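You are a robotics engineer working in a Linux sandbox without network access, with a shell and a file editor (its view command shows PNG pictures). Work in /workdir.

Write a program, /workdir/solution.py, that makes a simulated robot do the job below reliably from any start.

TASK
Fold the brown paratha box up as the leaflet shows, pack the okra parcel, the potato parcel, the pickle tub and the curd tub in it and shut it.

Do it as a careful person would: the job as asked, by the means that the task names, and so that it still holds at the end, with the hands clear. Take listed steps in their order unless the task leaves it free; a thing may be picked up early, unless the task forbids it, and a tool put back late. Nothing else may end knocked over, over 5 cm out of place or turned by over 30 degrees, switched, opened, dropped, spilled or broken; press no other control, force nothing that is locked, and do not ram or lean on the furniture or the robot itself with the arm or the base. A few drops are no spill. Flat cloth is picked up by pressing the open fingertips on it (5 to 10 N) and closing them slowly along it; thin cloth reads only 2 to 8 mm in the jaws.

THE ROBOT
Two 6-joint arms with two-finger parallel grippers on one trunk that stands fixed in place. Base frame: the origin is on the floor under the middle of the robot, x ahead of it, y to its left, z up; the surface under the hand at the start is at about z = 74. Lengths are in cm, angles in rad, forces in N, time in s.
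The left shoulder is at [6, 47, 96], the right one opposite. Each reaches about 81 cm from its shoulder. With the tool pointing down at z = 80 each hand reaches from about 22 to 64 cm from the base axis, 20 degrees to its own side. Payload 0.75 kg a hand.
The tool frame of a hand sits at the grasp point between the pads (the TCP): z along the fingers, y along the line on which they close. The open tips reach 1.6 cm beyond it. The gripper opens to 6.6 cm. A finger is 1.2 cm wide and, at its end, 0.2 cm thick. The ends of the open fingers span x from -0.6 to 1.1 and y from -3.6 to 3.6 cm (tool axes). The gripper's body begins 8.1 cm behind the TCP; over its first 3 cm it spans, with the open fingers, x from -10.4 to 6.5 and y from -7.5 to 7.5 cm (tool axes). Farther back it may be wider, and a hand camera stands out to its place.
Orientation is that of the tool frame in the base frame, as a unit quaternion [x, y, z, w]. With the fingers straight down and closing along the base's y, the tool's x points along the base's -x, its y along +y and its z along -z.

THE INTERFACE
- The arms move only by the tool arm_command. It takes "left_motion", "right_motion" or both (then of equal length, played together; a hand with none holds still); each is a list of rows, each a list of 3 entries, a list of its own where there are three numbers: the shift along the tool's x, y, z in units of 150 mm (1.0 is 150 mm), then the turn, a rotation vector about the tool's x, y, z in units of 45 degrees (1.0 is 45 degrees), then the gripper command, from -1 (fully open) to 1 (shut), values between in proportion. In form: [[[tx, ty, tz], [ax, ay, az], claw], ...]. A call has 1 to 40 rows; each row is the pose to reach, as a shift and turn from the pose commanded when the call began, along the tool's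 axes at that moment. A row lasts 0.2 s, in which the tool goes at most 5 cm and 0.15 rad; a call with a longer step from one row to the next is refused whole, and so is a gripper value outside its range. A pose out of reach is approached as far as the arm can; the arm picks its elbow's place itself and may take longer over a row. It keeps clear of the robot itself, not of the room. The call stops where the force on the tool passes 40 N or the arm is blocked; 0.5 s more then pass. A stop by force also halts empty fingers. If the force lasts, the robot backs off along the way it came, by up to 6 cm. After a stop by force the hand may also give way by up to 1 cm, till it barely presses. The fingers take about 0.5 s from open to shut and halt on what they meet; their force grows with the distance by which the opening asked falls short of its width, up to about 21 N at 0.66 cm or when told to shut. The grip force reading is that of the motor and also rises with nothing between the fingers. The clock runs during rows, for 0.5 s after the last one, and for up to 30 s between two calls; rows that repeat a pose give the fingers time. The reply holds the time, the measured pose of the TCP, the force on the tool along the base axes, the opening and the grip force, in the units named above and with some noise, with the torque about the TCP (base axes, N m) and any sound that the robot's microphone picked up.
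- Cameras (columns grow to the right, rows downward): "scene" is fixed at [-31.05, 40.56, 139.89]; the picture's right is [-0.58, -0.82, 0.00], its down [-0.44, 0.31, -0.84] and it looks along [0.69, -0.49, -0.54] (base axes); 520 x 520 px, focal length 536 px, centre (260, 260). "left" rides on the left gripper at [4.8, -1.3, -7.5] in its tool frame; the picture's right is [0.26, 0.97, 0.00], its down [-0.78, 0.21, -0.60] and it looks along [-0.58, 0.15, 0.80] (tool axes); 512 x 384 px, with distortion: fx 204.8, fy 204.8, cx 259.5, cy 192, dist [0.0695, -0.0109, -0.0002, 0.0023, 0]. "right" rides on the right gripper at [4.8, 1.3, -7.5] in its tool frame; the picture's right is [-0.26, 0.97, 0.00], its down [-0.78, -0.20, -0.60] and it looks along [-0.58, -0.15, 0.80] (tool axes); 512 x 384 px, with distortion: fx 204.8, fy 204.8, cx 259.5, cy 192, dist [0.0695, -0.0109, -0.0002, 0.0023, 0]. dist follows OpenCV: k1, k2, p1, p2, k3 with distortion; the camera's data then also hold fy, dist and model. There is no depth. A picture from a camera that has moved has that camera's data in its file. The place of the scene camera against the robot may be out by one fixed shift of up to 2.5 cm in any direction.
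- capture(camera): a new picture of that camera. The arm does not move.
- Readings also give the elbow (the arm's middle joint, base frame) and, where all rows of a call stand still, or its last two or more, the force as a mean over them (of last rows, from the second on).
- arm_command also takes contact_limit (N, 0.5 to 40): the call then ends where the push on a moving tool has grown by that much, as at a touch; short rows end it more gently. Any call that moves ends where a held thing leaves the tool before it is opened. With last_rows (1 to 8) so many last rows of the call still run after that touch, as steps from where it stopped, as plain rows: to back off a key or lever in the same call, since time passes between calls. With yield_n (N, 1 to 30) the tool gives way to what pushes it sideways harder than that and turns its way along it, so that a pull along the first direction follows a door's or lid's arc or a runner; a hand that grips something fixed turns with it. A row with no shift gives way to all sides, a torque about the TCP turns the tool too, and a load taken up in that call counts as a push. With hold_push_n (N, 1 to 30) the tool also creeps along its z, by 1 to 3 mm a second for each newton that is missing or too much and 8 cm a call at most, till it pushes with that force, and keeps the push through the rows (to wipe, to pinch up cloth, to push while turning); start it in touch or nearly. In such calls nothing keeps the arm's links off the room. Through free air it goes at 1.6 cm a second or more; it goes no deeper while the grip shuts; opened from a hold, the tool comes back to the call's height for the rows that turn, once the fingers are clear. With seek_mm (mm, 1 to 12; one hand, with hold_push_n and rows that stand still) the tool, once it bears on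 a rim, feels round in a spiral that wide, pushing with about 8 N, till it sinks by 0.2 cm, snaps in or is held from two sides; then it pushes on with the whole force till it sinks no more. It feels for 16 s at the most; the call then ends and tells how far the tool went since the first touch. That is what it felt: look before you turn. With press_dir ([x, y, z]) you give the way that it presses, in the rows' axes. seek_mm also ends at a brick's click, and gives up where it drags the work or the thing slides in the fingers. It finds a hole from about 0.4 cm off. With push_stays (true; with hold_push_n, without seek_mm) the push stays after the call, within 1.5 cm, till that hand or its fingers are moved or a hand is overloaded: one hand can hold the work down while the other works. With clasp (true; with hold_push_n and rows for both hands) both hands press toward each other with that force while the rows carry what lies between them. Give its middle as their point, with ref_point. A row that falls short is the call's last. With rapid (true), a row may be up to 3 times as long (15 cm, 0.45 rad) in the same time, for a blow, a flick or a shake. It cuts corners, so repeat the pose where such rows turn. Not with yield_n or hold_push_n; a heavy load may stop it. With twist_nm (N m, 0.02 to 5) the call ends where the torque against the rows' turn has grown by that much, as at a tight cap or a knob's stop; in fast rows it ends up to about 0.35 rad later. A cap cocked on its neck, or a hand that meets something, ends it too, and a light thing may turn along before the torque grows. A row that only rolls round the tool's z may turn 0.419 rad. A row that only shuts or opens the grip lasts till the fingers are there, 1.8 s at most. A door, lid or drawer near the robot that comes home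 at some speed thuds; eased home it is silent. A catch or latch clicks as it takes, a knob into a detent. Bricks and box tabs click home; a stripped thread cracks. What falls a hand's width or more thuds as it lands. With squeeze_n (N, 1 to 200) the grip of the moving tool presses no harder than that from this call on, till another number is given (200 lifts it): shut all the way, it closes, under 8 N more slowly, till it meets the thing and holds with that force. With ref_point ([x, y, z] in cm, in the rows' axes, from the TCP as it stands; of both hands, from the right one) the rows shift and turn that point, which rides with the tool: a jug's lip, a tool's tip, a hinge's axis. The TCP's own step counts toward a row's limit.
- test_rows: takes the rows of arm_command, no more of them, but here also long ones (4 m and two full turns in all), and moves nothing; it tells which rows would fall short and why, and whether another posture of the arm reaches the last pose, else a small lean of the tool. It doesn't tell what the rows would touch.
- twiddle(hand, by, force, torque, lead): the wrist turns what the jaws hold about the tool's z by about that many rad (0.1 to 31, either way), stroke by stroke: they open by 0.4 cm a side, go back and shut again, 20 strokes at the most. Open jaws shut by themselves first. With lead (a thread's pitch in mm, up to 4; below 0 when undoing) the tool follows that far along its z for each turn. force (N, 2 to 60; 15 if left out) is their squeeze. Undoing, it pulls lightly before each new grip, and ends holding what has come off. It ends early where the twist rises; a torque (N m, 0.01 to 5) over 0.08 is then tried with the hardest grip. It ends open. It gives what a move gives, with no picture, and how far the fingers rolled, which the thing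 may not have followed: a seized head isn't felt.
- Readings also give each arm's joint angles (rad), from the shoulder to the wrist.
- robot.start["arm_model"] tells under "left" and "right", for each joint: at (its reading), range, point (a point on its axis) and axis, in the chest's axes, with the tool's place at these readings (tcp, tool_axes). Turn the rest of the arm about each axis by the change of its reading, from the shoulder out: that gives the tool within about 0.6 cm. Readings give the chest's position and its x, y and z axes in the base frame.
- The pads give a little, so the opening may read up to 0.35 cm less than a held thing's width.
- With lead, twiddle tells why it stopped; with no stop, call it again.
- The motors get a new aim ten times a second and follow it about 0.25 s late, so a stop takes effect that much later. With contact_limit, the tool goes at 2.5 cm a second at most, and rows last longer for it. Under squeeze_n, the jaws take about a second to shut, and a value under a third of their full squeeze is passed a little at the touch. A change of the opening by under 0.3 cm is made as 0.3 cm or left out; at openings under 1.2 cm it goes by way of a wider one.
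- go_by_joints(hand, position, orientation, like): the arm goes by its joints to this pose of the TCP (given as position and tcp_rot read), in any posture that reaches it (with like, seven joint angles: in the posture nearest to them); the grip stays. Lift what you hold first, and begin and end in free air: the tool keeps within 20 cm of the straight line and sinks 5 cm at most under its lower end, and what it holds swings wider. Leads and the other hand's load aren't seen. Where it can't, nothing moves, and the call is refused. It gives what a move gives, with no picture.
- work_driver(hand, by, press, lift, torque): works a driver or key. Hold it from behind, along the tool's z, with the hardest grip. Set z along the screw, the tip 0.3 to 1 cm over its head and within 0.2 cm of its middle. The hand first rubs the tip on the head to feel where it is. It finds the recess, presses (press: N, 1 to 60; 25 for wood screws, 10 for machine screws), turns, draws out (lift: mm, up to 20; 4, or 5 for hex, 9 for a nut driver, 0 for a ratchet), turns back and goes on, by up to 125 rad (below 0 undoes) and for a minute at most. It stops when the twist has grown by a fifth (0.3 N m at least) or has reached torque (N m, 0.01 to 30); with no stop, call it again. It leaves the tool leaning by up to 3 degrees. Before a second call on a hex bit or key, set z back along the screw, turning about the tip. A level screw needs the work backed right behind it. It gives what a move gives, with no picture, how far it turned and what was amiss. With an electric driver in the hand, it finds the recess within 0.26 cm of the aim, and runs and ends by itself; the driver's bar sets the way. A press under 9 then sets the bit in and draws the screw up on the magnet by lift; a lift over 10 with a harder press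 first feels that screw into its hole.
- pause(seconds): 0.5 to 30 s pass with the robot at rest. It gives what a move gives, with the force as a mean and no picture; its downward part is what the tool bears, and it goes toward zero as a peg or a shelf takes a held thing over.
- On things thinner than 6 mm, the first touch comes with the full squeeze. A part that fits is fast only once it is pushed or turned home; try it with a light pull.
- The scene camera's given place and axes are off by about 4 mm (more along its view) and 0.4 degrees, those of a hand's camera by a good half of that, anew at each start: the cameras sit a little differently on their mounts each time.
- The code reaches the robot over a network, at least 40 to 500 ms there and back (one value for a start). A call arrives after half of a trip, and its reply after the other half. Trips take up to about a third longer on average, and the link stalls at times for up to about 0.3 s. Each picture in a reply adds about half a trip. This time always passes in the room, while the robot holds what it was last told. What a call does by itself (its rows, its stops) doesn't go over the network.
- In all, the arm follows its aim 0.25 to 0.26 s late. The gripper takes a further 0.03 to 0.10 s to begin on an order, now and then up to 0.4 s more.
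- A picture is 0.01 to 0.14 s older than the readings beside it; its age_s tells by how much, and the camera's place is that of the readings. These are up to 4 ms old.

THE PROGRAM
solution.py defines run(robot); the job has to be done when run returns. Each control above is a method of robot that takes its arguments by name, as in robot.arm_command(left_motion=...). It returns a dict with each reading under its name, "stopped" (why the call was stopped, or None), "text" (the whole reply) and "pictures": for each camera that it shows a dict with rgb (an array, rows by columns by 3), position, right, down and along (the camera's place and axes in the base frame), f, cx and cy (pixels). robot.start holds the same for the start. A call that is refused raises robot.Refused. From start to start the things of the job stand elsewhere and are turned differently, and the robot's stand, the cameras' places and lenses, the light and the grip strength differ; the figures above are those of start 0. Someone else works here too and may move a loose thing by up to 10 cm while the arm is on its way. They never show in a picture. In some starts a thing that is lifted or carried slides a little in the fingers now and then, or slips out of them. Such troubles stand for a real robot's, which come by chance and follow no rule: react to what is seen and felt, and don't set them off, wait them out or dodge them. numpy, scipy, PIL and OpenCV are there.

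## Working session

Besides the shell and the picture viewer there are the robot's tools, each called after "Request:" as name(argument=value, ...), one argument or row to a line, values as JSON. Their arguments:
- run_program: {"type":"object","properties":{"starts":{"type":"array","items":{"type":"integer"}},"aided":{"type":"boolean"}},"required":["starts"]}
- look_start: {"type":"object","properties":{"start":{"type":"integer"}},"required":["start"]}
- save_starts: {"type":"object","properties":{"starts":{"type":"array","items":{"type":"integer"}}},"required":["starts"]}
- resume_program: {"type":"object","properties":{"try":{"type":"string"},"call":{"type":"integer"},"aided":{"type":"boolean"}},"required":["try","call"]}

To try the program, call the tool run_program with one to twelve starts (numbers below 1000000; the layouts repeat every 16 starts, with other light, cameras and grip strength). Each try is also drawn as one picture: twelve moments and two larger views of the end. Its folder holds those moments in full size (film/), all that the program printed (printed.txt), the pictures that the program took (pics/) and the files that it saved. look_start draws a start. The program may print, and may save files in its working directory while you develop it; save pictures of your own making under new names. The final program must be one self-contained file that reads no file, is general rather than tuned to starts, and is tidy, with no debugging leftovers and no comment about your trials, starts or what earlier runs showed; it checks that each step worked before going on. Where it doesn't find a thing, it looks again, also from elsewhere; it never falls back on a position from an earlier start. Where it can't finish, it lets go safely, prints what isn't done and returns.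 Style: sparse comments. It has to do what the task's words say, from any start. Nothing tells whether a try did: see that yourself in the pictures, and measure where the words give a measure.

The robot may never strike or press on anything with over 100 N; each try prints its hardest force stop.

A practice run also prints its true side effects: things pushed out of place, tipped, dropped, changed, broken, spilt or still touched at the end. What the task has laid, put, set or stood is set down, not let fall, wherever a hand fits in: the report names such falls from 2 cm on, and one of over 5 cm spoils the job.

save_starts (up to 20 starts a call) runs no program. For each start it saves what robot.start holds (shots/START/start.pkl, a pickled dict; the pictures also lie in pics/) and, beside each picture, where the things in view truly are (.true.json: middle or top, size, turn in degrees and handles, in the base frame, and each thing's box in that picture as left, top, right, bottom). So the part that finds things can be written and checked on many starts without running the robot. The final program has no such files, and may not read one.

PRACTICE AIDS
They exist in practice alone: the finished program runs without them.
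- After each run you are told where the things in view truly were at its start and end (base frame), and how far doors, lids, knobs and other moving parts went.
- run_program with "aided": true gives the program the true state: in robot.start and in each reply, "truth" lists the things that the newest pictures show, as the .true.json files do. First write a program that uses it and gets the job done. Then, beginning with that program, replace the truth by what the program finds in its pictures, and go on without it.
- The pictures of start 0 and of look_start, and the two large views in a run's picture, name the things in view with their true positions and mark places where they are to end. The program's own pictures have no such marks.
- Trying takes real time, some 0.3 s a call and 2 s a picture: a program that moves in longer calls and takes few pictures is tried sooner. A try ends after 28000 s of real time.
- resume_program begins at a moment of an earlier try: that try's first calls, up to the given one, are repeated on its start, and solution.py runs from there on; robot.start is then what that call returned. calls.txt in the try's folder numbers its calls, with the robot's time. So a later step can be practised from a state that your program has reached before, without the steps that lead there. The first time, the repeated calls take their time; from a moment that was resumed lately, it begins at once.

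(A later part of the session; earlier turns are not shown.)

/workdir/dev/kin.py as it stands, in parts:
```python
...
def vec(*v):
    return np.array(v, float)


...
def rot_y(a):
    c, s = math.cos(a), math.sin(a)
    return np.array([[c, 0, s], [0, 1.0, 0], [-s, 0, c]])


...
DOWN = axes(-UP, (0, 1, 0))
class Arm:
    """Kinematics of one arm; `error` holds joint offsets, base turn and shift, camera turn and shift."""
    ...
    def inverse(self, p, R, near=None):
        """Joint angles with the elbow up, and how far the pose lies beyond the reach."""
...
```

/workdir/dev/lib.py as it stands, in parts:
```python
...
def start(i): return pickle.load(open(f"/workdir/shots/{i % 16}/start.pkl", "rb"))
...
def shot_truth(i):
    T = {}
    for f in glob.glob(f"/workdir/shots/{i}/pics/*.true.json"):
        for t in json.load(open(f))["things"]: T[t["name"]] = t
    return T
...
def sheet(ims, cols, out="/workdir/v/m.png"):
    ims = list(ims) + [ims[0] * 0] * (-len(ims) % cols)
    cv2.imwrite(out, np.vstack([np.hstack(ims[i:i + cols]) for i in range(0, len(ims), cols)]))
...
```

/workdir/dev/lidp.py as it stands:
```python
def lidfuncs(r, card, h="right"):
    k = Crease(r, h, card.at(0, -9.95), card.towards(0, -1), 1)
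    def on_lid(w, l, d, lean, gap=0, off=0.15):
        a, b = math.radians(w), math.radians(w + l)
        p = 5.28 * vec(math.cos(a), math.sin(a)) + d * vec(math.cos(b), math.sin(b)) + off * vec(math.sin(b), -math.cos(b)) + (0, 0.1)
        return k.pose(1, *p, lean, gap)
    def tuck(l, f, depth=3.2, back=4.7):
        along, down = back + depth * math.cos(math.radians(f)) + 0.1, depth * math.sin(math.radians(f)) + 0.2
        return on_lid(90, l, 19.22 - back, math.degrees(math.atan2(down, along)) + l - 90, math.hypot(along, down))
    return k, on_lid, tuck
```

```bash
cd /workdir
cat dev/lib.py dev/t11.py dev/t9.py; ls runs/041_start1 | head -50; python3 -c "
import json; t=json.load(open('shots/1/pics/000_left.true.json')); 
for x in (t if isinstance(t,list) else t.get('things',t)): 
    if 'paratha' not in x['name']: print(x)"
```

```text
"""Loads the dev sources for offline tests."""
import os, sys, pickle, glob, time, json
D = os.path.dirname(os.path.abspath(__file__))
for _f in os.environ.get("PARTS", "kin.py rig.py see.py").split():
    exec(compile(open(f"{D}/{_f}").read(), _f, "exec"))
np.set_printoptions(precision=2, suppress=True, linewidth=200)
def start(i): return pickle.load(open(f"/workdir/shots/{i % 16}/start.pkl", "rb"))
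def true_state(card, truth):
    T = {k.replace("brown paratha box ", ""): t for k, t in truth.items()}
    b = T["brown paratha box"]; s = np.zeros(len(card.state))
    s[:2] = b["centre"][:2]; s[5] = wrap(math.radians(b["yaw"] + 180))
    for n in card.NAMES[1:]:
        if n in T: s[card.index(n)] = math.radians(T[n].get("now", 0))
    return s
def shot_truth(i):
    T = {}
    for f in glob.glob(f"/workdir/shots/{i}/pics/*.true.json"):
        for t in json.load(open(f))["things"]: T[t["name"]] = t
    return T
def draw(card, view, state=None, scale=1.5, extra=()):
    im = cv2.resize(view.rgb[:, :, ::-1] * (0.6 + 0.4 * view.clear[..., None]), None, fx=scale, fy=scale, interpolation=cv2.INTER_CUBIC).clip(0, 255).astype(np.uint8)
    for s, col in [(card.state if state is None else state, (0, 255, 0))] + [(e, (0, 0, 255)) for e in extra]:
        for q in card.outline_in(view, s)[1]: cv2.circle(im, tuple(int(v) for v in np.round((q + .5) * scale - .5)), 1, col, -1)
    return im[::-1, ::-1].copy()
def sheet(ims, cols, out="/workdir/v/m.png"):
    ims = list(ims) + [ims[0] * 0] * (-len(ims) % cols)
    cv2.imwrite(out, np.vstack([np.hstack(ims[i:i + cols]) for i in range(0, len(ims), cols)]))
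ERR1 = np.array([-0.03369, 0.01484, -0.00323, 0.11615, 0.01104, -0.08275, 0.0067, -0.0124, -0.00135, 0.23045, -0.63069, -0.01793, -0.00051, 0.0024, 0.00157, -0.02795, -0.09702, 0.36958])
import os; os.environ["PARTS"] = "kin.py rig.py see.py eyes.py"
from lib import *
import lib
lib.log = lambda *a: None
class Fake:
    def __init__(s, i): s.start = start(i)
    def capture(s, camera): return s.start
def replay(i):
    fn=f'/tmp/cal{i}.pkl'
    r = Rig(Fake(i)); E = Eyes(r); E.find_blank(); S = []; V=[]
    have=os.path.exists(fn)
    for f in sorted(glob.glob(f"../runs/041_start{i}/p*.pkl")):
        pic = pickle.load(open(f, "rb"))["pic"]; h = pic["camera"]
        v=View(pic, r.arms[h], E.tints[h]); V.append(v)
        if have: continue
        s = E.sighting(v)
        if s and E.adjust(S + [s]): S.append(s)
    if have: r.arms['left'].error, r.arms['right'].error, E.card.state = pickle.load(open(fn,'rb'))
    else: pickle.dump((r.arms['left'].error, r.arms['right'].error, E.card.state),open(fn,'wb'))
    for v in V: v.place()
    return r,E,V
if __name__=='__main__':
  ims=[]
  for i in (1,2,5,12):
    r,E,V=replay(i)
    grid=np.mgrid[100:0:-.5,60:-100:-.5,74:75].transpose(1,2,3,0)[:,:,0]
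    yes=np.zeros(grid.shape[:2]);no=yes.copy();cols=[]
    for v in V:
        px=v.project(grid); cl=v.sample(v.clear,px)>.5
        red,yel,li=(v.sample(cv2.GaussianBlur(np.float32(a),(0,0),1),px) for a in (v.red,v.yellow,v.light))
        t=(np.hypot(red+.25,yel+.22)<.075)&(li-v.level<0.0)
        yes+=cl&t;no+=cl&~t
        cols.append(np.where(cl[...,None],np.stack([v.sample(np.float32(v.rgb[...,c]),px) for c in (2,1,0)],-1),np.nan))
    ims.append(np.nan_to_num(np.nanmedian(cols,0)).astype(np.uint8))
    ims.append(np.stack([np.minimum(yes*60,255),np.minimum(yes*60,255),np.minimum(no*30,255)],-1).astype(np.uint8))
  sheet(ims,4)
from lib import *
ims=[]
for i in range(16):
    T=shot_truth(i)
    im=np.full((330,400,3),255,np.uint8)
    P=lambda p:(int(200-p[1]*2.2+0), int(300-p[0]*3*0.733))
    def poly(pts,col,t=1): cv2.polylines(im,[np.array([P(p) for p in pts])],True,col,t,cv2.LINE_AA)
    def rect(t,col):
        c=np.array(t['centre']);R=rot_z(math.radians(t['yaw']));s=t['size']
        poly([c+R@vec(a*s[0]/2,b*s[1]/2,0) for a,b in((1,1),(1,-1),(-1,-1),(-1,1))],col)
    card=Card();card.state=true_state(card,T)
    for k,o in enumerate(card.outlines): poly(card.placed(k,o),(40,80,150))
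    for n,t in T.items():
        if 'box' not in n: rect(t,(0,0,0) if n in('leaflet','order tray') else (0,150,0))
    poly([(17.4,-90),(17.4,90)],(200,0,0))
    cv2.circle(im,P((6,47)),int(62*2.2),(200,200,200));cv2.circle(im,P((6,-47)),int(62*2.2),(200,200,200))
    cv2.putText(im,str(i),(5,110),0,0.7,(0,0,0),2)
    L=T.get('leaflet');print(i,L and (L['centre'],L['size'],L['yaw']), [n for n in T if 'box' not in n and n not in('leaflet','order tray','okra parcel','potato parcel','pickle tub','curd tub')], 'foot %.1f'%(L['centre'][0]-9.65) if L else '')
    ims.append(im[85:300,60:390])
sheet(ims,4)
calls.txt
film
film.png
log.txt
p001.pkl
p002.pkl
p005.pkl
p007.pkl
p009.pkl
p011.pkl
p013.pkl
p015.pkl
p017.pkl
p019.pkl
p022.pkl
p024.pkl
p026.pkl
p028.pkl
p030.pkl
p032.pkl
p034.pkl
pics
printed.txt
solution.py
trace.pkl
{'name': 'okra parcel', 'centre': [46.1, 9.1, 75.6], 'size': [4.4, 12.5, 2.4], 'yaw': 133.0, 'tilt': 0, 'foot_top_z': [74.4, 76.8], 'box': [216, 155, 262, 214]}
{'name': 'potato parcel', 'centre': [41.4, 14.1, 75.6], 'size': [4.4, 12.5, 2.4], 'yaw': 135.0, 'tilt': 0, 'foot_top_z': [74.4, 76.8], 'box': [247, 140, 293, 202]}
{'name': 'pickle tub', 'centre': [37.4, 0.5, 75.8], 'size': [5.0, 5.0, 2.8], 'yaw': 134.0, 'tilt': 0, 'foot_top_z': [74.4, 77.2], 'box': [189, 118, 220, 149]}
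{'name': 'curd tub', 'centre': [32.4, 5.7, 75.8], 'size': [5.0, 5.0, 2.8], 'yaw': 134.0, 'tilt': 0, 'foot_top_z': [74.4, 77.2], 'box': [227, 98, 259, 132]}
{'name': 'order tray', 'centre': [40.3, 8.3, 74.6], 'size': [15.0, 25.0, 1.3], 'yaw': 134.0, 'tilt': 0, 'foot_top_z': [74.0, 75.3], 'box': [172, 71, 302, 216]}
{'name': 'leaflet', 'centre': [65.2, -33.4, 87.3], 'size': [42.0, 19.3, 26.5], 'yaw': -88.0, 'tilt': 0, 'foot_top_z': [74.0, 100.5], 'box': [-9, 196, 131, 390]}
```

```bash
cd /workdir/dev; python3 t9.py | cut -c1-110; cp ../v/m.png ../v/layouts.png; cat > t13.py <<'EOF'
from lib import *
ims=[]
for i in range(16):
    s=start(i); pic=s['pictures']['left']; rgb=np.asarray(pic['rgb'])
    t=[x for x in json.load(open(f'/workdir/shots/{i}/pics/000_left.true.json'))['things'] if x['name']=='order tray']
    if not t: print(i,'no tray'); continue
    b=t[0]['box']; cx,cy=(b[0]+b[2])//2,(b[1]+b[3])//2
    im=cv2.getRectSubPix(rgb,(160,160),(float(cx),float(cy)))
    ims.append(cv2.resize(im[::-1,::-1,::-1],None,fx=1.6,fy=1.6,interpolation=cv2.INTER_CUBIC))
sheet(ims[:12],4)
EOF
python3 t13.py
```

```text
0 None [] 
1 ([65.2, -33.4, 87.3], [42.0, 19.3, 26.5], -88.0) [] foot 55.6
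2 None [] 
3 None [] 
4 None [] 
5 None [] 
6 None [] 
7 None [] 
8 None [] 
9 ([64.8, -31.6, 87.3], [42.0, 19.3, 26.5], -88.0) [] foot 55.1
10 ([64.9, -34.0, 87.3], [42.0, 19.3, 26.5], -104.0) [] foot 55.3
11 None [] 
12 None [] 
13 None [] 
14 None [] 
15 None [] 
11 no tray
```

View /workdir/v/layouts.png

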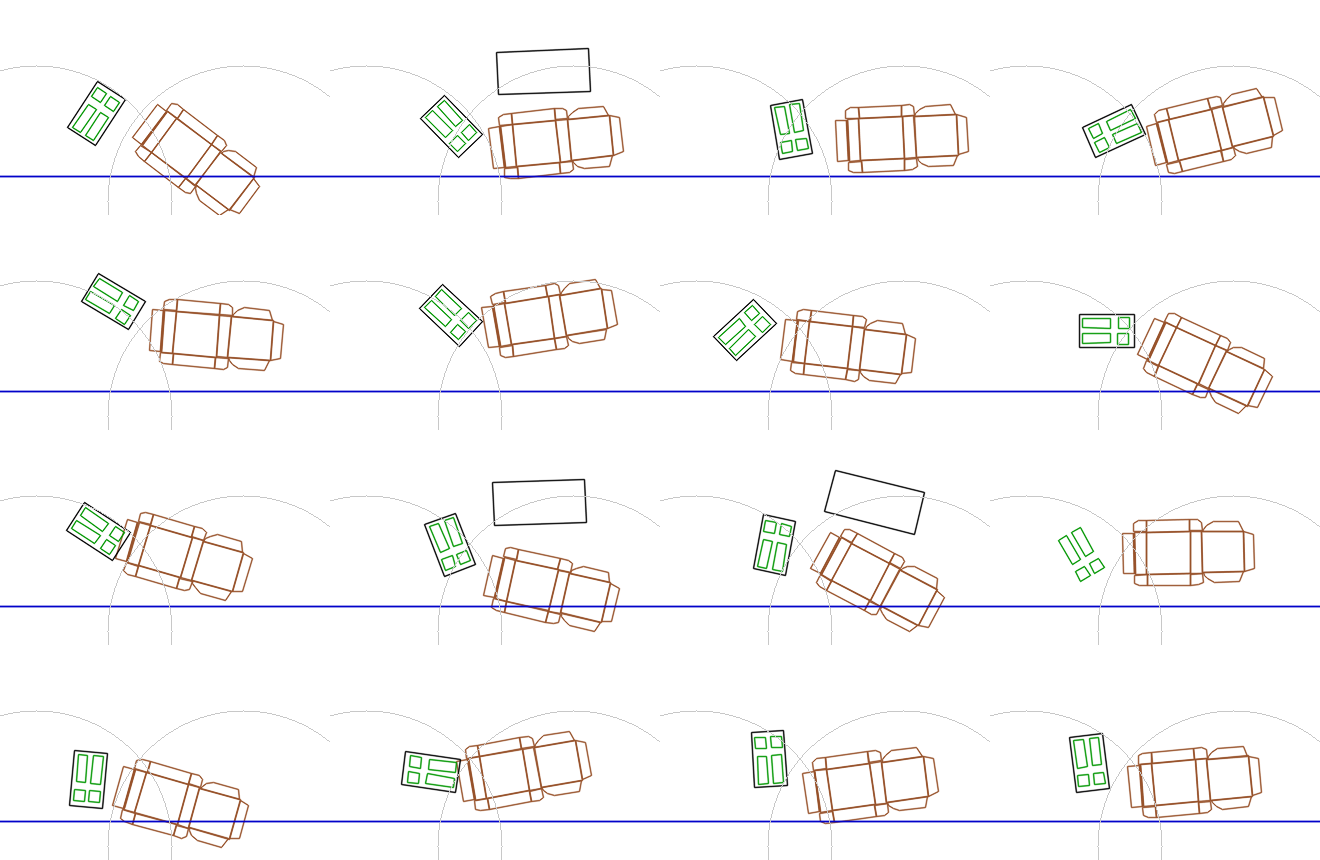

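View /workdir/v/m.png

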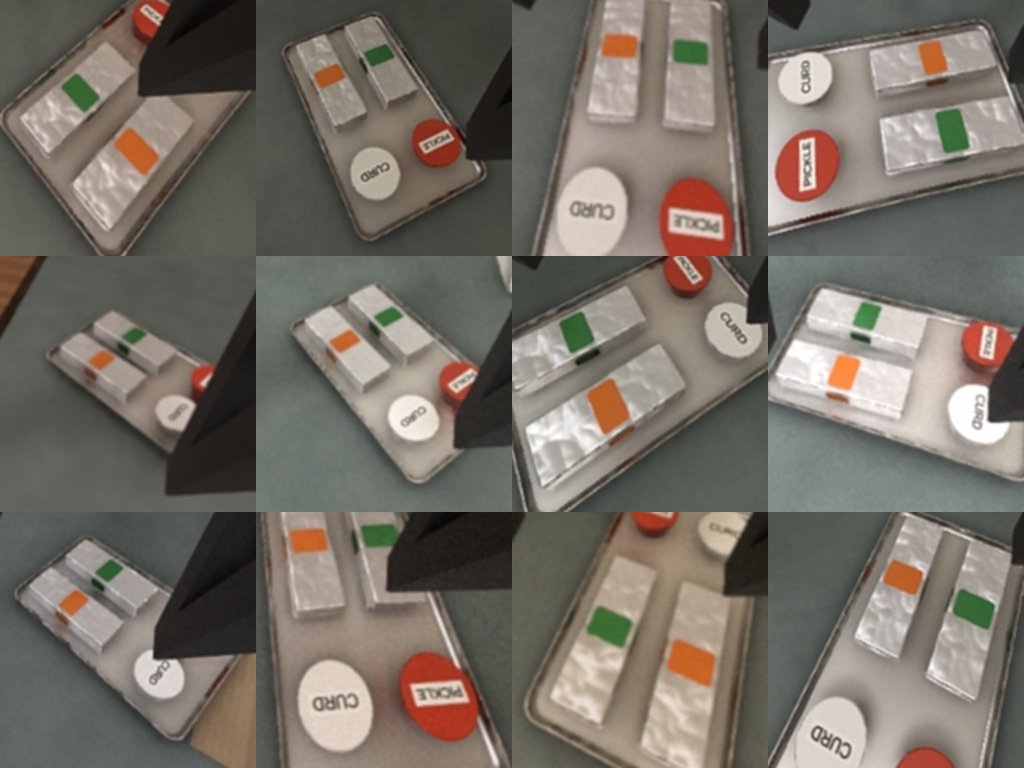

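```bash
cd /workdir/dev; cat e24.py; for n in 046 048 049; do grep -E '^T|heard' ../runs/${n}_start1/log.txt | cut -c1-170 | tail -$([ $n = 046 ] && echo 22 || echo 9); done; cat > t14.py <<'EOF'
from lib import *
a=Arm('left',start(1)); print(a.upper,a.fore,a.hand,a.crank,a.range)
for z in (76.5,80,85):
  for tilt in (0,15,30,40):
    R=DOWN@rot_y(-math.radians(tilt))
    best=0
    for d in np.arange(40,85,.25):
        q,b=a.inverse(vec(6+d,47,z),R)
        if b<-0.3 and q[1]<a.range[1,1]-0.02 and q[2]>a.range[2,0]+0.02: best=d;qq=q
    print(z,tilt,best,qq)
for i in (4,5,8,13):
    T=shot_truth(i)
    print(i,[(n[:4],t['centre'][:2],t['yaw'],round(math.hypot(t['centre'][0]-6,t['centre'][1]-47),1)) for n,t in T.items() if 'parcel' in n or 'tub' in n])
EOF
python3 t14.py
```

```text
def run(robot):
    r, E = setup(robot, "046_start1"); card = E.card; h = "left"
    Crease.note = front_note
    k = Crease(r, h, card.at(-1.5, 9.95), card.towards(0, 1), -1, skew=-25); k.local = vec(-1.5, 9.95, 0)
    k.note()
    r.move(h, *[k.pose(1, 0.1, 1.0, -1, 0.65, 0)] * 3, squeeze_n=7); k.note()
    g = "right"
    p, R = r.goal(g)
    r.move(g, (p + 9 * UP, R))
    top = Crease(r, g, card.at(7, 9.6), card.towards(1, 0), -1)
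    def note():
        p, R = r.pose(g); c, B = r.box()
        log("T right tip", B.T @ (p + R @ top.offset(0, 0) - c), r.force(g)); k.note()
    log(r.posture(g, *top.pose(0, 0, 5.5, -30, 0)[:2]))
    r.go(g, top.pose(0, 0, 9, -30, 0), top.pose(0, 0, 6.4, -30, 0), within=0.08); note()
    for f in (3, 10, 17, 24, 30):
        r.move(g, *[top.pose(0, 0, 5.55, -30, 0)] * 2, push=-f * UP); note()
    r.grip(h, 0, squeeze_n=200); note()
    r.move(g, top.pose(0, 0, 8, -30, 0)); note()
    r.grip(h, 3); k.note()
    r.state("left")
T 367 [-1.3   6.13] [4.11 2.36] L-35 g 6.59 0.0 a,t,b [42, 0, 71] ears [78, 81, 82, 84] [1 4 3] off 0.0 171.0 
T 368 [-3.51  7.93] [1.93 4.22] L-34 g 6.59 0.1 a,t,b [67, 0, 71] ears [84, 86, 78, 84] [-2  7  2] off 0.0 171.0 
T 369 [-4.3   8.11] [1.16 4.41] L-34 g 6.59 0.1 a,t,b [77, 0, 71] ears [86, 88, 77, 84] [-1  8  2] off 0.0 171.0 
T 370 [-4.7  8.2] [0.75 4.51] L-34 g 6.59 0.1 a,t,b [82, 0, 71] ears [88, 88, 77, 84] [-2  7  1] off 0.0 171.0 
T 371 [-4.98  8.25] [0.47 4.55] L-34 g 6.59 0.0 a,t,b [85, 0, 71] ears [90, 89, 77, 84] [-1  8  2] off 0.0 171.0 
T 372 [-4.99  8.25] [0.46 4.55] L-34 g 6.59 0.0 a,t,b [85, 0, 71] ears [90, 89, 77, 84] [-2  7  1] off 0.0 171.0 
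T 373 [-3.2   6.57] [0.47 4.05] L-34 g 4.45 0.3 a,t,b [85, 0, 80] ears [89, 89, 80, 84] [ 2 -5 -3] off 0.0 171.0 
T 374 [-3.23  6.27] [0.57 3.9 ] L-32 g 4.48 1.0 a,t,b [84, 1, 85] ears [90, 89, 80, 84] [-1  5  4] off 0.0 171.0 
T 375 [-3.5   6.04] [0.33 3.72] L-31 g 4.48 0.9 a,t,b [86, 1, 86] ears [94, 89, 80, 84] [-2  6  3] off 0.0 171.0 
T 376 [-3.66  5.88] [0.24 3.62] L-30 g 4.51 1.3 a,t,b [88, 1, 87] ears [96, 89, 80, 84] [-1  6  4] off 0.0 171.0 
T 377 [-3.55  5.32] [0.36 3.13] L-29 g 4.48 0.3 a,t,b [86, 2, 95] ears [92, 89, 83, 84] [-1  5  4] off 0.0 171.0 
T 378 [-3.7   5.05] [0.25 2.94] L-28 g 4.48 1.3 a,t,b [88, 2, 97] ears [94, 89, 83, 84] [-1  6  5] off 0.0 171.0 
T 379 [-3.64  4.02] [0.38 2.05] L-26 g 4.48 0.2 a,t,b [88, 4, 111] ears [89, 89, 85, 85] [0 6 3] off 0.0 171.0 
T 380 [-3.55  3.24] [0.24 1.54] L-24 g 4.16 0.3 a,t,b [89, 4, 120] ears [90, 90, 86, 86] [-2  6  2] off 0.0 171.0 
T 381 [-3.13  2.5 ] [0.07 1.29] L-21 g 3.42 4.7 a,t,b [90, 9, 126] ears [90, 90, 86, 86] [-3 10  6] off 0.0 171.0 
T 383 [-2.71  1.64] [0.04 0.91] L-15 g 2.85 2.4 a,t,b [90, 19, 129] ears [90, 90, 87, 87] [1 1 4] off 0.0 171.0 
T 385 [-1.65  1.12] [0.09 0.84] L-9 g 1.76 3.8 a,t,b [90, 36, 127] ears [90, 90, 88, 88] [1 1 5] off 0.1 171.0 
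T 387 [-0.93  0.89] [0.03 0.82] L-5 g 0.96 2.6 a,t,b [90, 48, 126] ears [90, 90, 88, 88] [ 0 -3  4] off 0.1 171.0 
T 388 [-0.56  0.85] [0.08 0.81] L-3 g 0.64 4.3 a,t,b [90, 53, 126] ears [90, 90, 88, 88] [0 2 2] off 0.1 171.0 
T 389 [-0.51  0.84] [0.03 0.81] L-3 g 0.54 33.2 a,t,b [90, 54, 126] ears [90, 90, 88, 88] [0 2 2] off 0.1 171.0 
T 390 [-1.76  0.91] [1.27 0.74] L-3 g 3.04 0.0 a,t,b [90, 40, 123] ears [90, 90, 88, 88] [-1  0  2] off 0.1 171.0 
T 391 [-1.5   7.65] [1.5  7.13] L-10 g 3.04 0.1 a,t,b [49, 24, 87] ears [82, 82, 84, 84] [ 2 -8 -2] off 0.0 171.0 
T right tip [6.96 9.5  5.52] [-2.  -1.7 26.2]
T 400 [-0.53  0.83] [0.05 0.83] L-1 g 0.58 7.7 a,t,b [90, 56, 124] ears [90, 90, 88, 88] [0 0 0] off 0.0 171.0 
T right tip [6.95 9.5  5.5 ] [ 3.6  2.2 31.1]
T 401 [-0.53  0.83] [0.05 0.83] L-1 g 0.58 8.0 a,t,b [90, 59, 120] ears [90, 90, 88, 88] [0 1 0] off 0.0 171.0 
T right tip [6.95 9.49 5.49] [ 4.   1.5 32.1]
T 402 [-0.49  0.83] [0.02 0.82] L-1 g 0.51 32.5 a,t,b [90, 62, 118] ears [90, 90, 88, 88] [-2  4  0] off 0.0 171.0 
T right tip [7.03 9.65 8.14] [ 1.  -0.2 -2.3]
T 403 [-0.42  0.82] [0.09 0.82] L-1 g 0.51 33.1 a,t,b [90, 62, 118] ears [90, 90, 88, 88] [-3  5  2] off 0.1 170.0 
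T 404 [-2.81  0.82] [0.2 0.8] L-1 g 3.01 0.1 a,t,b [89, 41, 110] ears [90, 90, 88, 88] [-2  6  1] off -1.0 170.0 
T right tip [6.98 9.51 5.29] [ 1.7 -0.7 35.6] [90.0, 89.7, 90.9]
T 414 [-0.37  0.61] [0.14 0.61] L-1 g 0.51 33.0 a,t,b [90, 90, 91] ears [90, 90, 89, 89] [ 0 -3  0] off 0.0 171.0 1
T right tip [6.97 9.51 5.29] [ 1.1 -0.2 35.4] [90.0, 90.3, 90.2]
T 415 [-0.8   0.62] [0.51 0.61] L-1 g 1.31 0.1 a,t,b [90, 90, 90] ears [90, 90, 89, 89] [-1  4  0] off 0.0 171.0 1
T right tip [6.97 9.51 5.29] [ 2.2 -0.2 35.2] [90.0, 90.5, 90.1]
T 416 [-0.39  0.63] [0.12 0.63] L-1 g 0.51 33.4 a,t,b [90, 90, 90] ears [90, 90, 89, 89] [ 0 -3  0] off 0.0 171.0 1
T right tip [6.94 9.41 7.4 ] [ 0.3  1.1 -2.6] [90.0, 90.1, 90.4]
T 417 [-0.43  0.65] [0.11 0.65] L-1 g 0.54 33.0 a,t,b [90, 90, 90] ears [90, 90, 89, 89] [ 0 -3  0] off 0.0 171.0 
T 418 [-1.67  0.66] [1.37 0.64] L-1 g 3.04 0.0 a,t,b [90, 89, 91] ears [90, 90, 89, 89] [ 0 -3  0] off 0.0 171.0 
30.58691550320169 29.998641635914115 19.972866594457596 0.19610264449076603 [[-3.05  3.05]
 [-1.82  1.22]
 [ 0.03  3.11]
 [-3.05  3.05]
 [-1.83  2.2 ]
 [-3.05  3.05]]
76.5 0 59.5 [-0.    1.18  0.57 -0.    1.39 -0.  ]
76.5 15 64.75 [-0.    1.2   0.56 -0.    1.12 -0.  ]
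76.5 30 69.0 [-0.    1.19  0.65 -0.    0.78 -0.  ]
76.5 40 71.25 [-0.    1.19  0.71 -0.    0.54 -0.  ]
80 0 60.0 [-0.    1.19  0.44 -0.    1.51 -0.  ]
80 15 65.0 [-0.    1.17  0.49 -0.    1.21 -0.  ]
80 30 69.75 [-0.    1.19  0.52 -0.    0.9  -0.  ]
80 40 72.25 [-0.    1.19  0.59 -0.    0.66 -0.  ]
85 0 59.5 [-0.    1.11  0.43 -0.    1.6  -0.  ]
85 15 64.75 [-0.    1.12  0.43 -0.    1.33 -0.  ]
85 30 69.75 [-0.    1.14  0.45 -0.    1.02 -0.  ]
85 40 72.75 [-0.    1.17  0.46 -0.    0.81 -0.  ]
4 [('okra', [63.8, 14.5], 148.0, 66.3), ('pota', [58.0, 18.1], 149.0, 59.5), ('pick', [57.6, 3.9], 149.0, 67.2), ('curd', [51.4, 7.7], 149.0, 60.0)]
5 [('okra', [58.0, 9.8], 136.0, 63.9), ('pota', [53.0, 14.4], 138.0, 57.2), ('pick', [49.8, 0.6], 137.0, 63.8), ('curd', [44.5, 5.5], 137.0, 56.6)]
8 [('okra', [57.1, 20.8], 146.0, 57.4), ('pota', [51.4, 24.6], 148.0, 50.6), ('pick', [50.6, 10.4], 147.0, 57.7), ('curd', [44.6, 14.4], 147.0, 50.5)]
13 [('okra', [36.0, 13.5], -9.0, 45.0), ('pota', [42.7, 12.6], -7.0, 50.3), ('pick', [37.4, 25.7], -8.0, 37.9), ('curd', [44.6, 24.8], -8.0, 44.5)]
```

```bash
cd /workdir; grep -n "softer" runs/037_start1/solution.py runs/038_start1/solution.py; for n in 034 037 038; do grep -E '^stroke|STATE' runs/${n}_start1/log.txt | cut -c1-150 | sed -e 's/STATE.*{/S {/' ; done; grep -E 'heard|stopp' runs/049_start1/log.txt | cut -c1-330; grep -E '^40[5-9]|^39[0-9]|^40[0-4]' runs/049_start1/log.txt | cut -c1-130
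```

```text
runs/037_start1/solution.py:315:    def stroke(self, k, width, rest, peak, softer=1.0):
runs/037_start1/solution.py:342:            peak = min(peak, (23 * inside / softer - 8.8) / 0.35)
runs/037_start1/solution.py:343:        gentle = rest < 30 / softer
runs/037_start1/solution.py:345:            peak = 27 / softer
runs/037_start1/solution.py:499:def fold(r, F, name, local, out, side, width, peak, enough, softer=1.0, rest=None, look="scene"):
runs/037_start1/solution.py:504:        F.stroke(k, width, a, peak, softer)
runs/037_start1/solution.py:514:    fold(r, F, "inner wall", (-2, 15.375, 0), (0, 1, 0), -1, 5.315, 152, 65, softer=0.5, rest=lambda: now(r, "inner wall") + now(r, "wall top"), look="right")
57 S {'left side': 82.1, 'left front ear': -15.2, 'left back ear': -15.2}
58 S {'left side': 82.1, 'left front ear': -15.2, 'left back ear': -15.2}
68 S {'left side': 82.2, 'left front ear': -15.2, 'left back ear': -15.2}
stroke 0.2 inside 1.2 to 24.2
80 S {'left side': 82.1, 'left front ear': -15.2, 'left back ear': -15.2, 'right side': 2.5}
stroke 2.5 inside 1.0 to 23.5
93 S {'left side': 82.0, 'left front ear': -15.2, 'left back ear': -15.2, 'right side': 5.8}
stroke 5.8 inside 1.2 to 53.8
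110 S {'left side': 82.0, 'left front ear': -15.2, 'left back ear': -15.2, 'right side': 23.1}
stroke 23.1 inside 1.8 to 86.1
124 S {'left side': 81.5, 'left front ear': -15.2, 'left back ear': -15.2, 'front wall': 0.6, 'right side': 39.7, 'ri
stroke 39.7 inside 2.4 to 150.7
144 S {'left side': 80.8, 'left front ear': -15.0, 'left back ear': -15.0, 'right side': 82.2, 'right front ear': -4.
145 S {'left side': 80.8, 'left front ear': -15.0, 'right side': 82.2, 'right front ear': -4.7, 'right lid wing': 1.2
249 S {'right front ear': 73.9, 'left front ear': 68.1, 'right side': 82.4, 'left side': 82.7, 'right back ear': 78.
stroke 0.4 inside 0.8 to 54.400000000000006
264 S {'inner wall': 19.9, 'wall top': -0.6, 'right front ear': 73.8, 'left front ear': 68.0, 'right side': 82.4, 'l
stroke 19.299999999999997 inside 1.6 to 79.3
280 S {'inner wall': 34.5, 'right front ear': 73.7, 'left front ear': 67.9, 'right side': 82.4, 'left side': 82.7, '
stroke 34.9 inside 2.2 to 151.9
299 S {'inner wall': 85.7, 'wall top': 1.3, 'front wall': 1.0, 'right front ear': 75.1, 'left front ear': 68.8, 'rig
300 S {'inner wall': 85.7, 'front wall': 1.0, 'right front ear': 75.1, 'left front ear': 68.8, 'right side': 82.1, '
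299 S {'inner wall': 85.7, 'right front ear': 75.1, 'front wall': 1.0, 'left front ear': 68.8, 'right side': 82.1, '
stroke 1.0 inside 0.7 to 55.0
320 S {'inner wall': 86.7, 'right front ear': 75.3, 'front wall': 23.4, 'left front ear': 69.0, 'right side': 77.8, 
stroke 23.4 inside 1.2 to 71.4
332 S {'inner wall': 86.4, 'right front ear': 75.3, 'front wall': 30.5, 'left front ear': 69.0, 'right side': 75.7, 
stroke 30.5 inside 1.6 to 81.5
347 S {'inner wall': 71.4, 'right front ear': 75.5, 'front wall': 46.9, 'left front ear': 74.3, 'right side': 76.5, 
348 S {'inner wall': 71.4, 'right front ear': 75.5, 'front wall': 46.9, 'left front ear': 74.3, 'right side': 76.5, 
401 t592.5 r 2 at [ 37.76 -13.22  80.85] err [-0.26 -0.19  0.  ] [0.9 0.9 0.5] F [-2.1 -1.9  0.8] gap 0.0 0.1 heard: click, click stopped in row 2 (right hand): the force on the tool passed its limit at 40 N (the readings are from after the stop); the commanded pose is now the measured one | [28.9, -21.0, 74.1] 171.0 0 fw=90 iw=
T 401 [-0.47  0.87] [0.14 0.86] L-1 g 0.61 5.6 a,t,b [90, 88, 92] ears [90, 90, 89, 89] [ 1 -4  0] off 0.1 171.0  heard: click, click stopped in row 2 (right hand): the force on the tool passed its limit at 40 N (the readings are from after the stop); the commanded pose is now the measured one
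405 t598.2 r 2 at [ 37.92 -13.17  80.66] err [-0.1  -0.14 -0.19] [ 0.6  0.9 -0.2] F [-1.1 -0.6  3.9] gap 0.0 0.0 stopped in row 2 (right hand): the force on the tool passed its limit at 40 N (the readings are from after the stop); the commanded pose is now the measured one | [28.9, -20.9, 74.2] 171.0 0 fw=90 iw=93 lbe=75 ls=89 r
T 405 [-0.47  0.82] [0.07 0.82] L-1 g 0.54 32.7 a,t,b [90, 87, 93] ears [90, 90, 89, 89] [-2  5  1] off 0.0 171.0  stopped in row 2 (right hand): the force on the tool passed its limit at 40 N (the readings are from after the stop); the commanded pose is now the measured one
400 STATE  [28.9, -20.9, 74.1] 171.0 0 {'left back ear': 75.2, 'right back ear': 78.0, 'left side': 88.4, 'right side': 88.4, 'inn
401 t592.5 r 2 at [ 37.76 -13.22  80.85] err [-0.26 -0.19  0.  ] [0.9 0.9 0.5] F [-2.1 -1.9  0.8] gap 0.0 0.1 heard: click, click 
402 t593.8 l 3 at [ 28.97 -11.09  76.65] err [-0.23 -0.03 -0.14] [ 0.4 -0.3 -0.4] F [ 0.5 -3.9  0. ] gap 0.54 32.8 | [28.9, -21.0,
403 t595.2 l 3 at [ 28.94 -11.08  76.62] err [-0.26 -0.03 -0.17] [ 0.4 -0.2 -0.4] F [ 0.2 -2.8 -0.4] gap 1.34 0.0 | [28.9, -21.0, 
404 t596.7 l 3 at [ 28.92 -11.06  76.62] err [-0.28 -0.01 -0.17] [ 0.5 -0.1 -0.4] F [-1.2  4.7  0.4] gap 0.54 32.4 | [28.9, -21.0,
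405 t598.2 r 2 at [ 37.92 -13.17  80.66] err [-0.1  -0.14 -0.19] [ 0.6  0.9 -0.2] F [-1.1 -0.6  3.9] gap 0.0 0.0 stopped in row 2 
406 t599.5 l 3 at [ 28.94 -11.02  76.6 ] err [-0.27  0.03 -0.19] [ 0.6  0.  -0.4] F [ 1.1 -3.7  0.7] gap 0.54 32.7 | [28.9, -20.9,
407 t601.0 l 3 at [ 28.89 -10.97  76.43] err [-0.31  0.09 -0.36] [ 0.7  0.2 -0.4] F [ 2.  -6.3 -0.4] gap 1.34 0.0 | [28.9, -20.9, 
408 t602.5 l 3 at [ 28.89 -10.96  76.41] err [-0.32  0.09 -0.38] [ 0.6  0.2 -0.4] F [ 0.  -1.8  0.2] gap 0.54 33.0 | [28.9, -20.9,
409 t603.5 r 2 at [ 38.   -13.13  80.64] err [-0.01 -0.1  -0.2 ] [ 0.5  0.6 -0.4] F [-1.8 -1.8 33.1] gap 0.0 0.0 | [28.9, -20.9, 7
```

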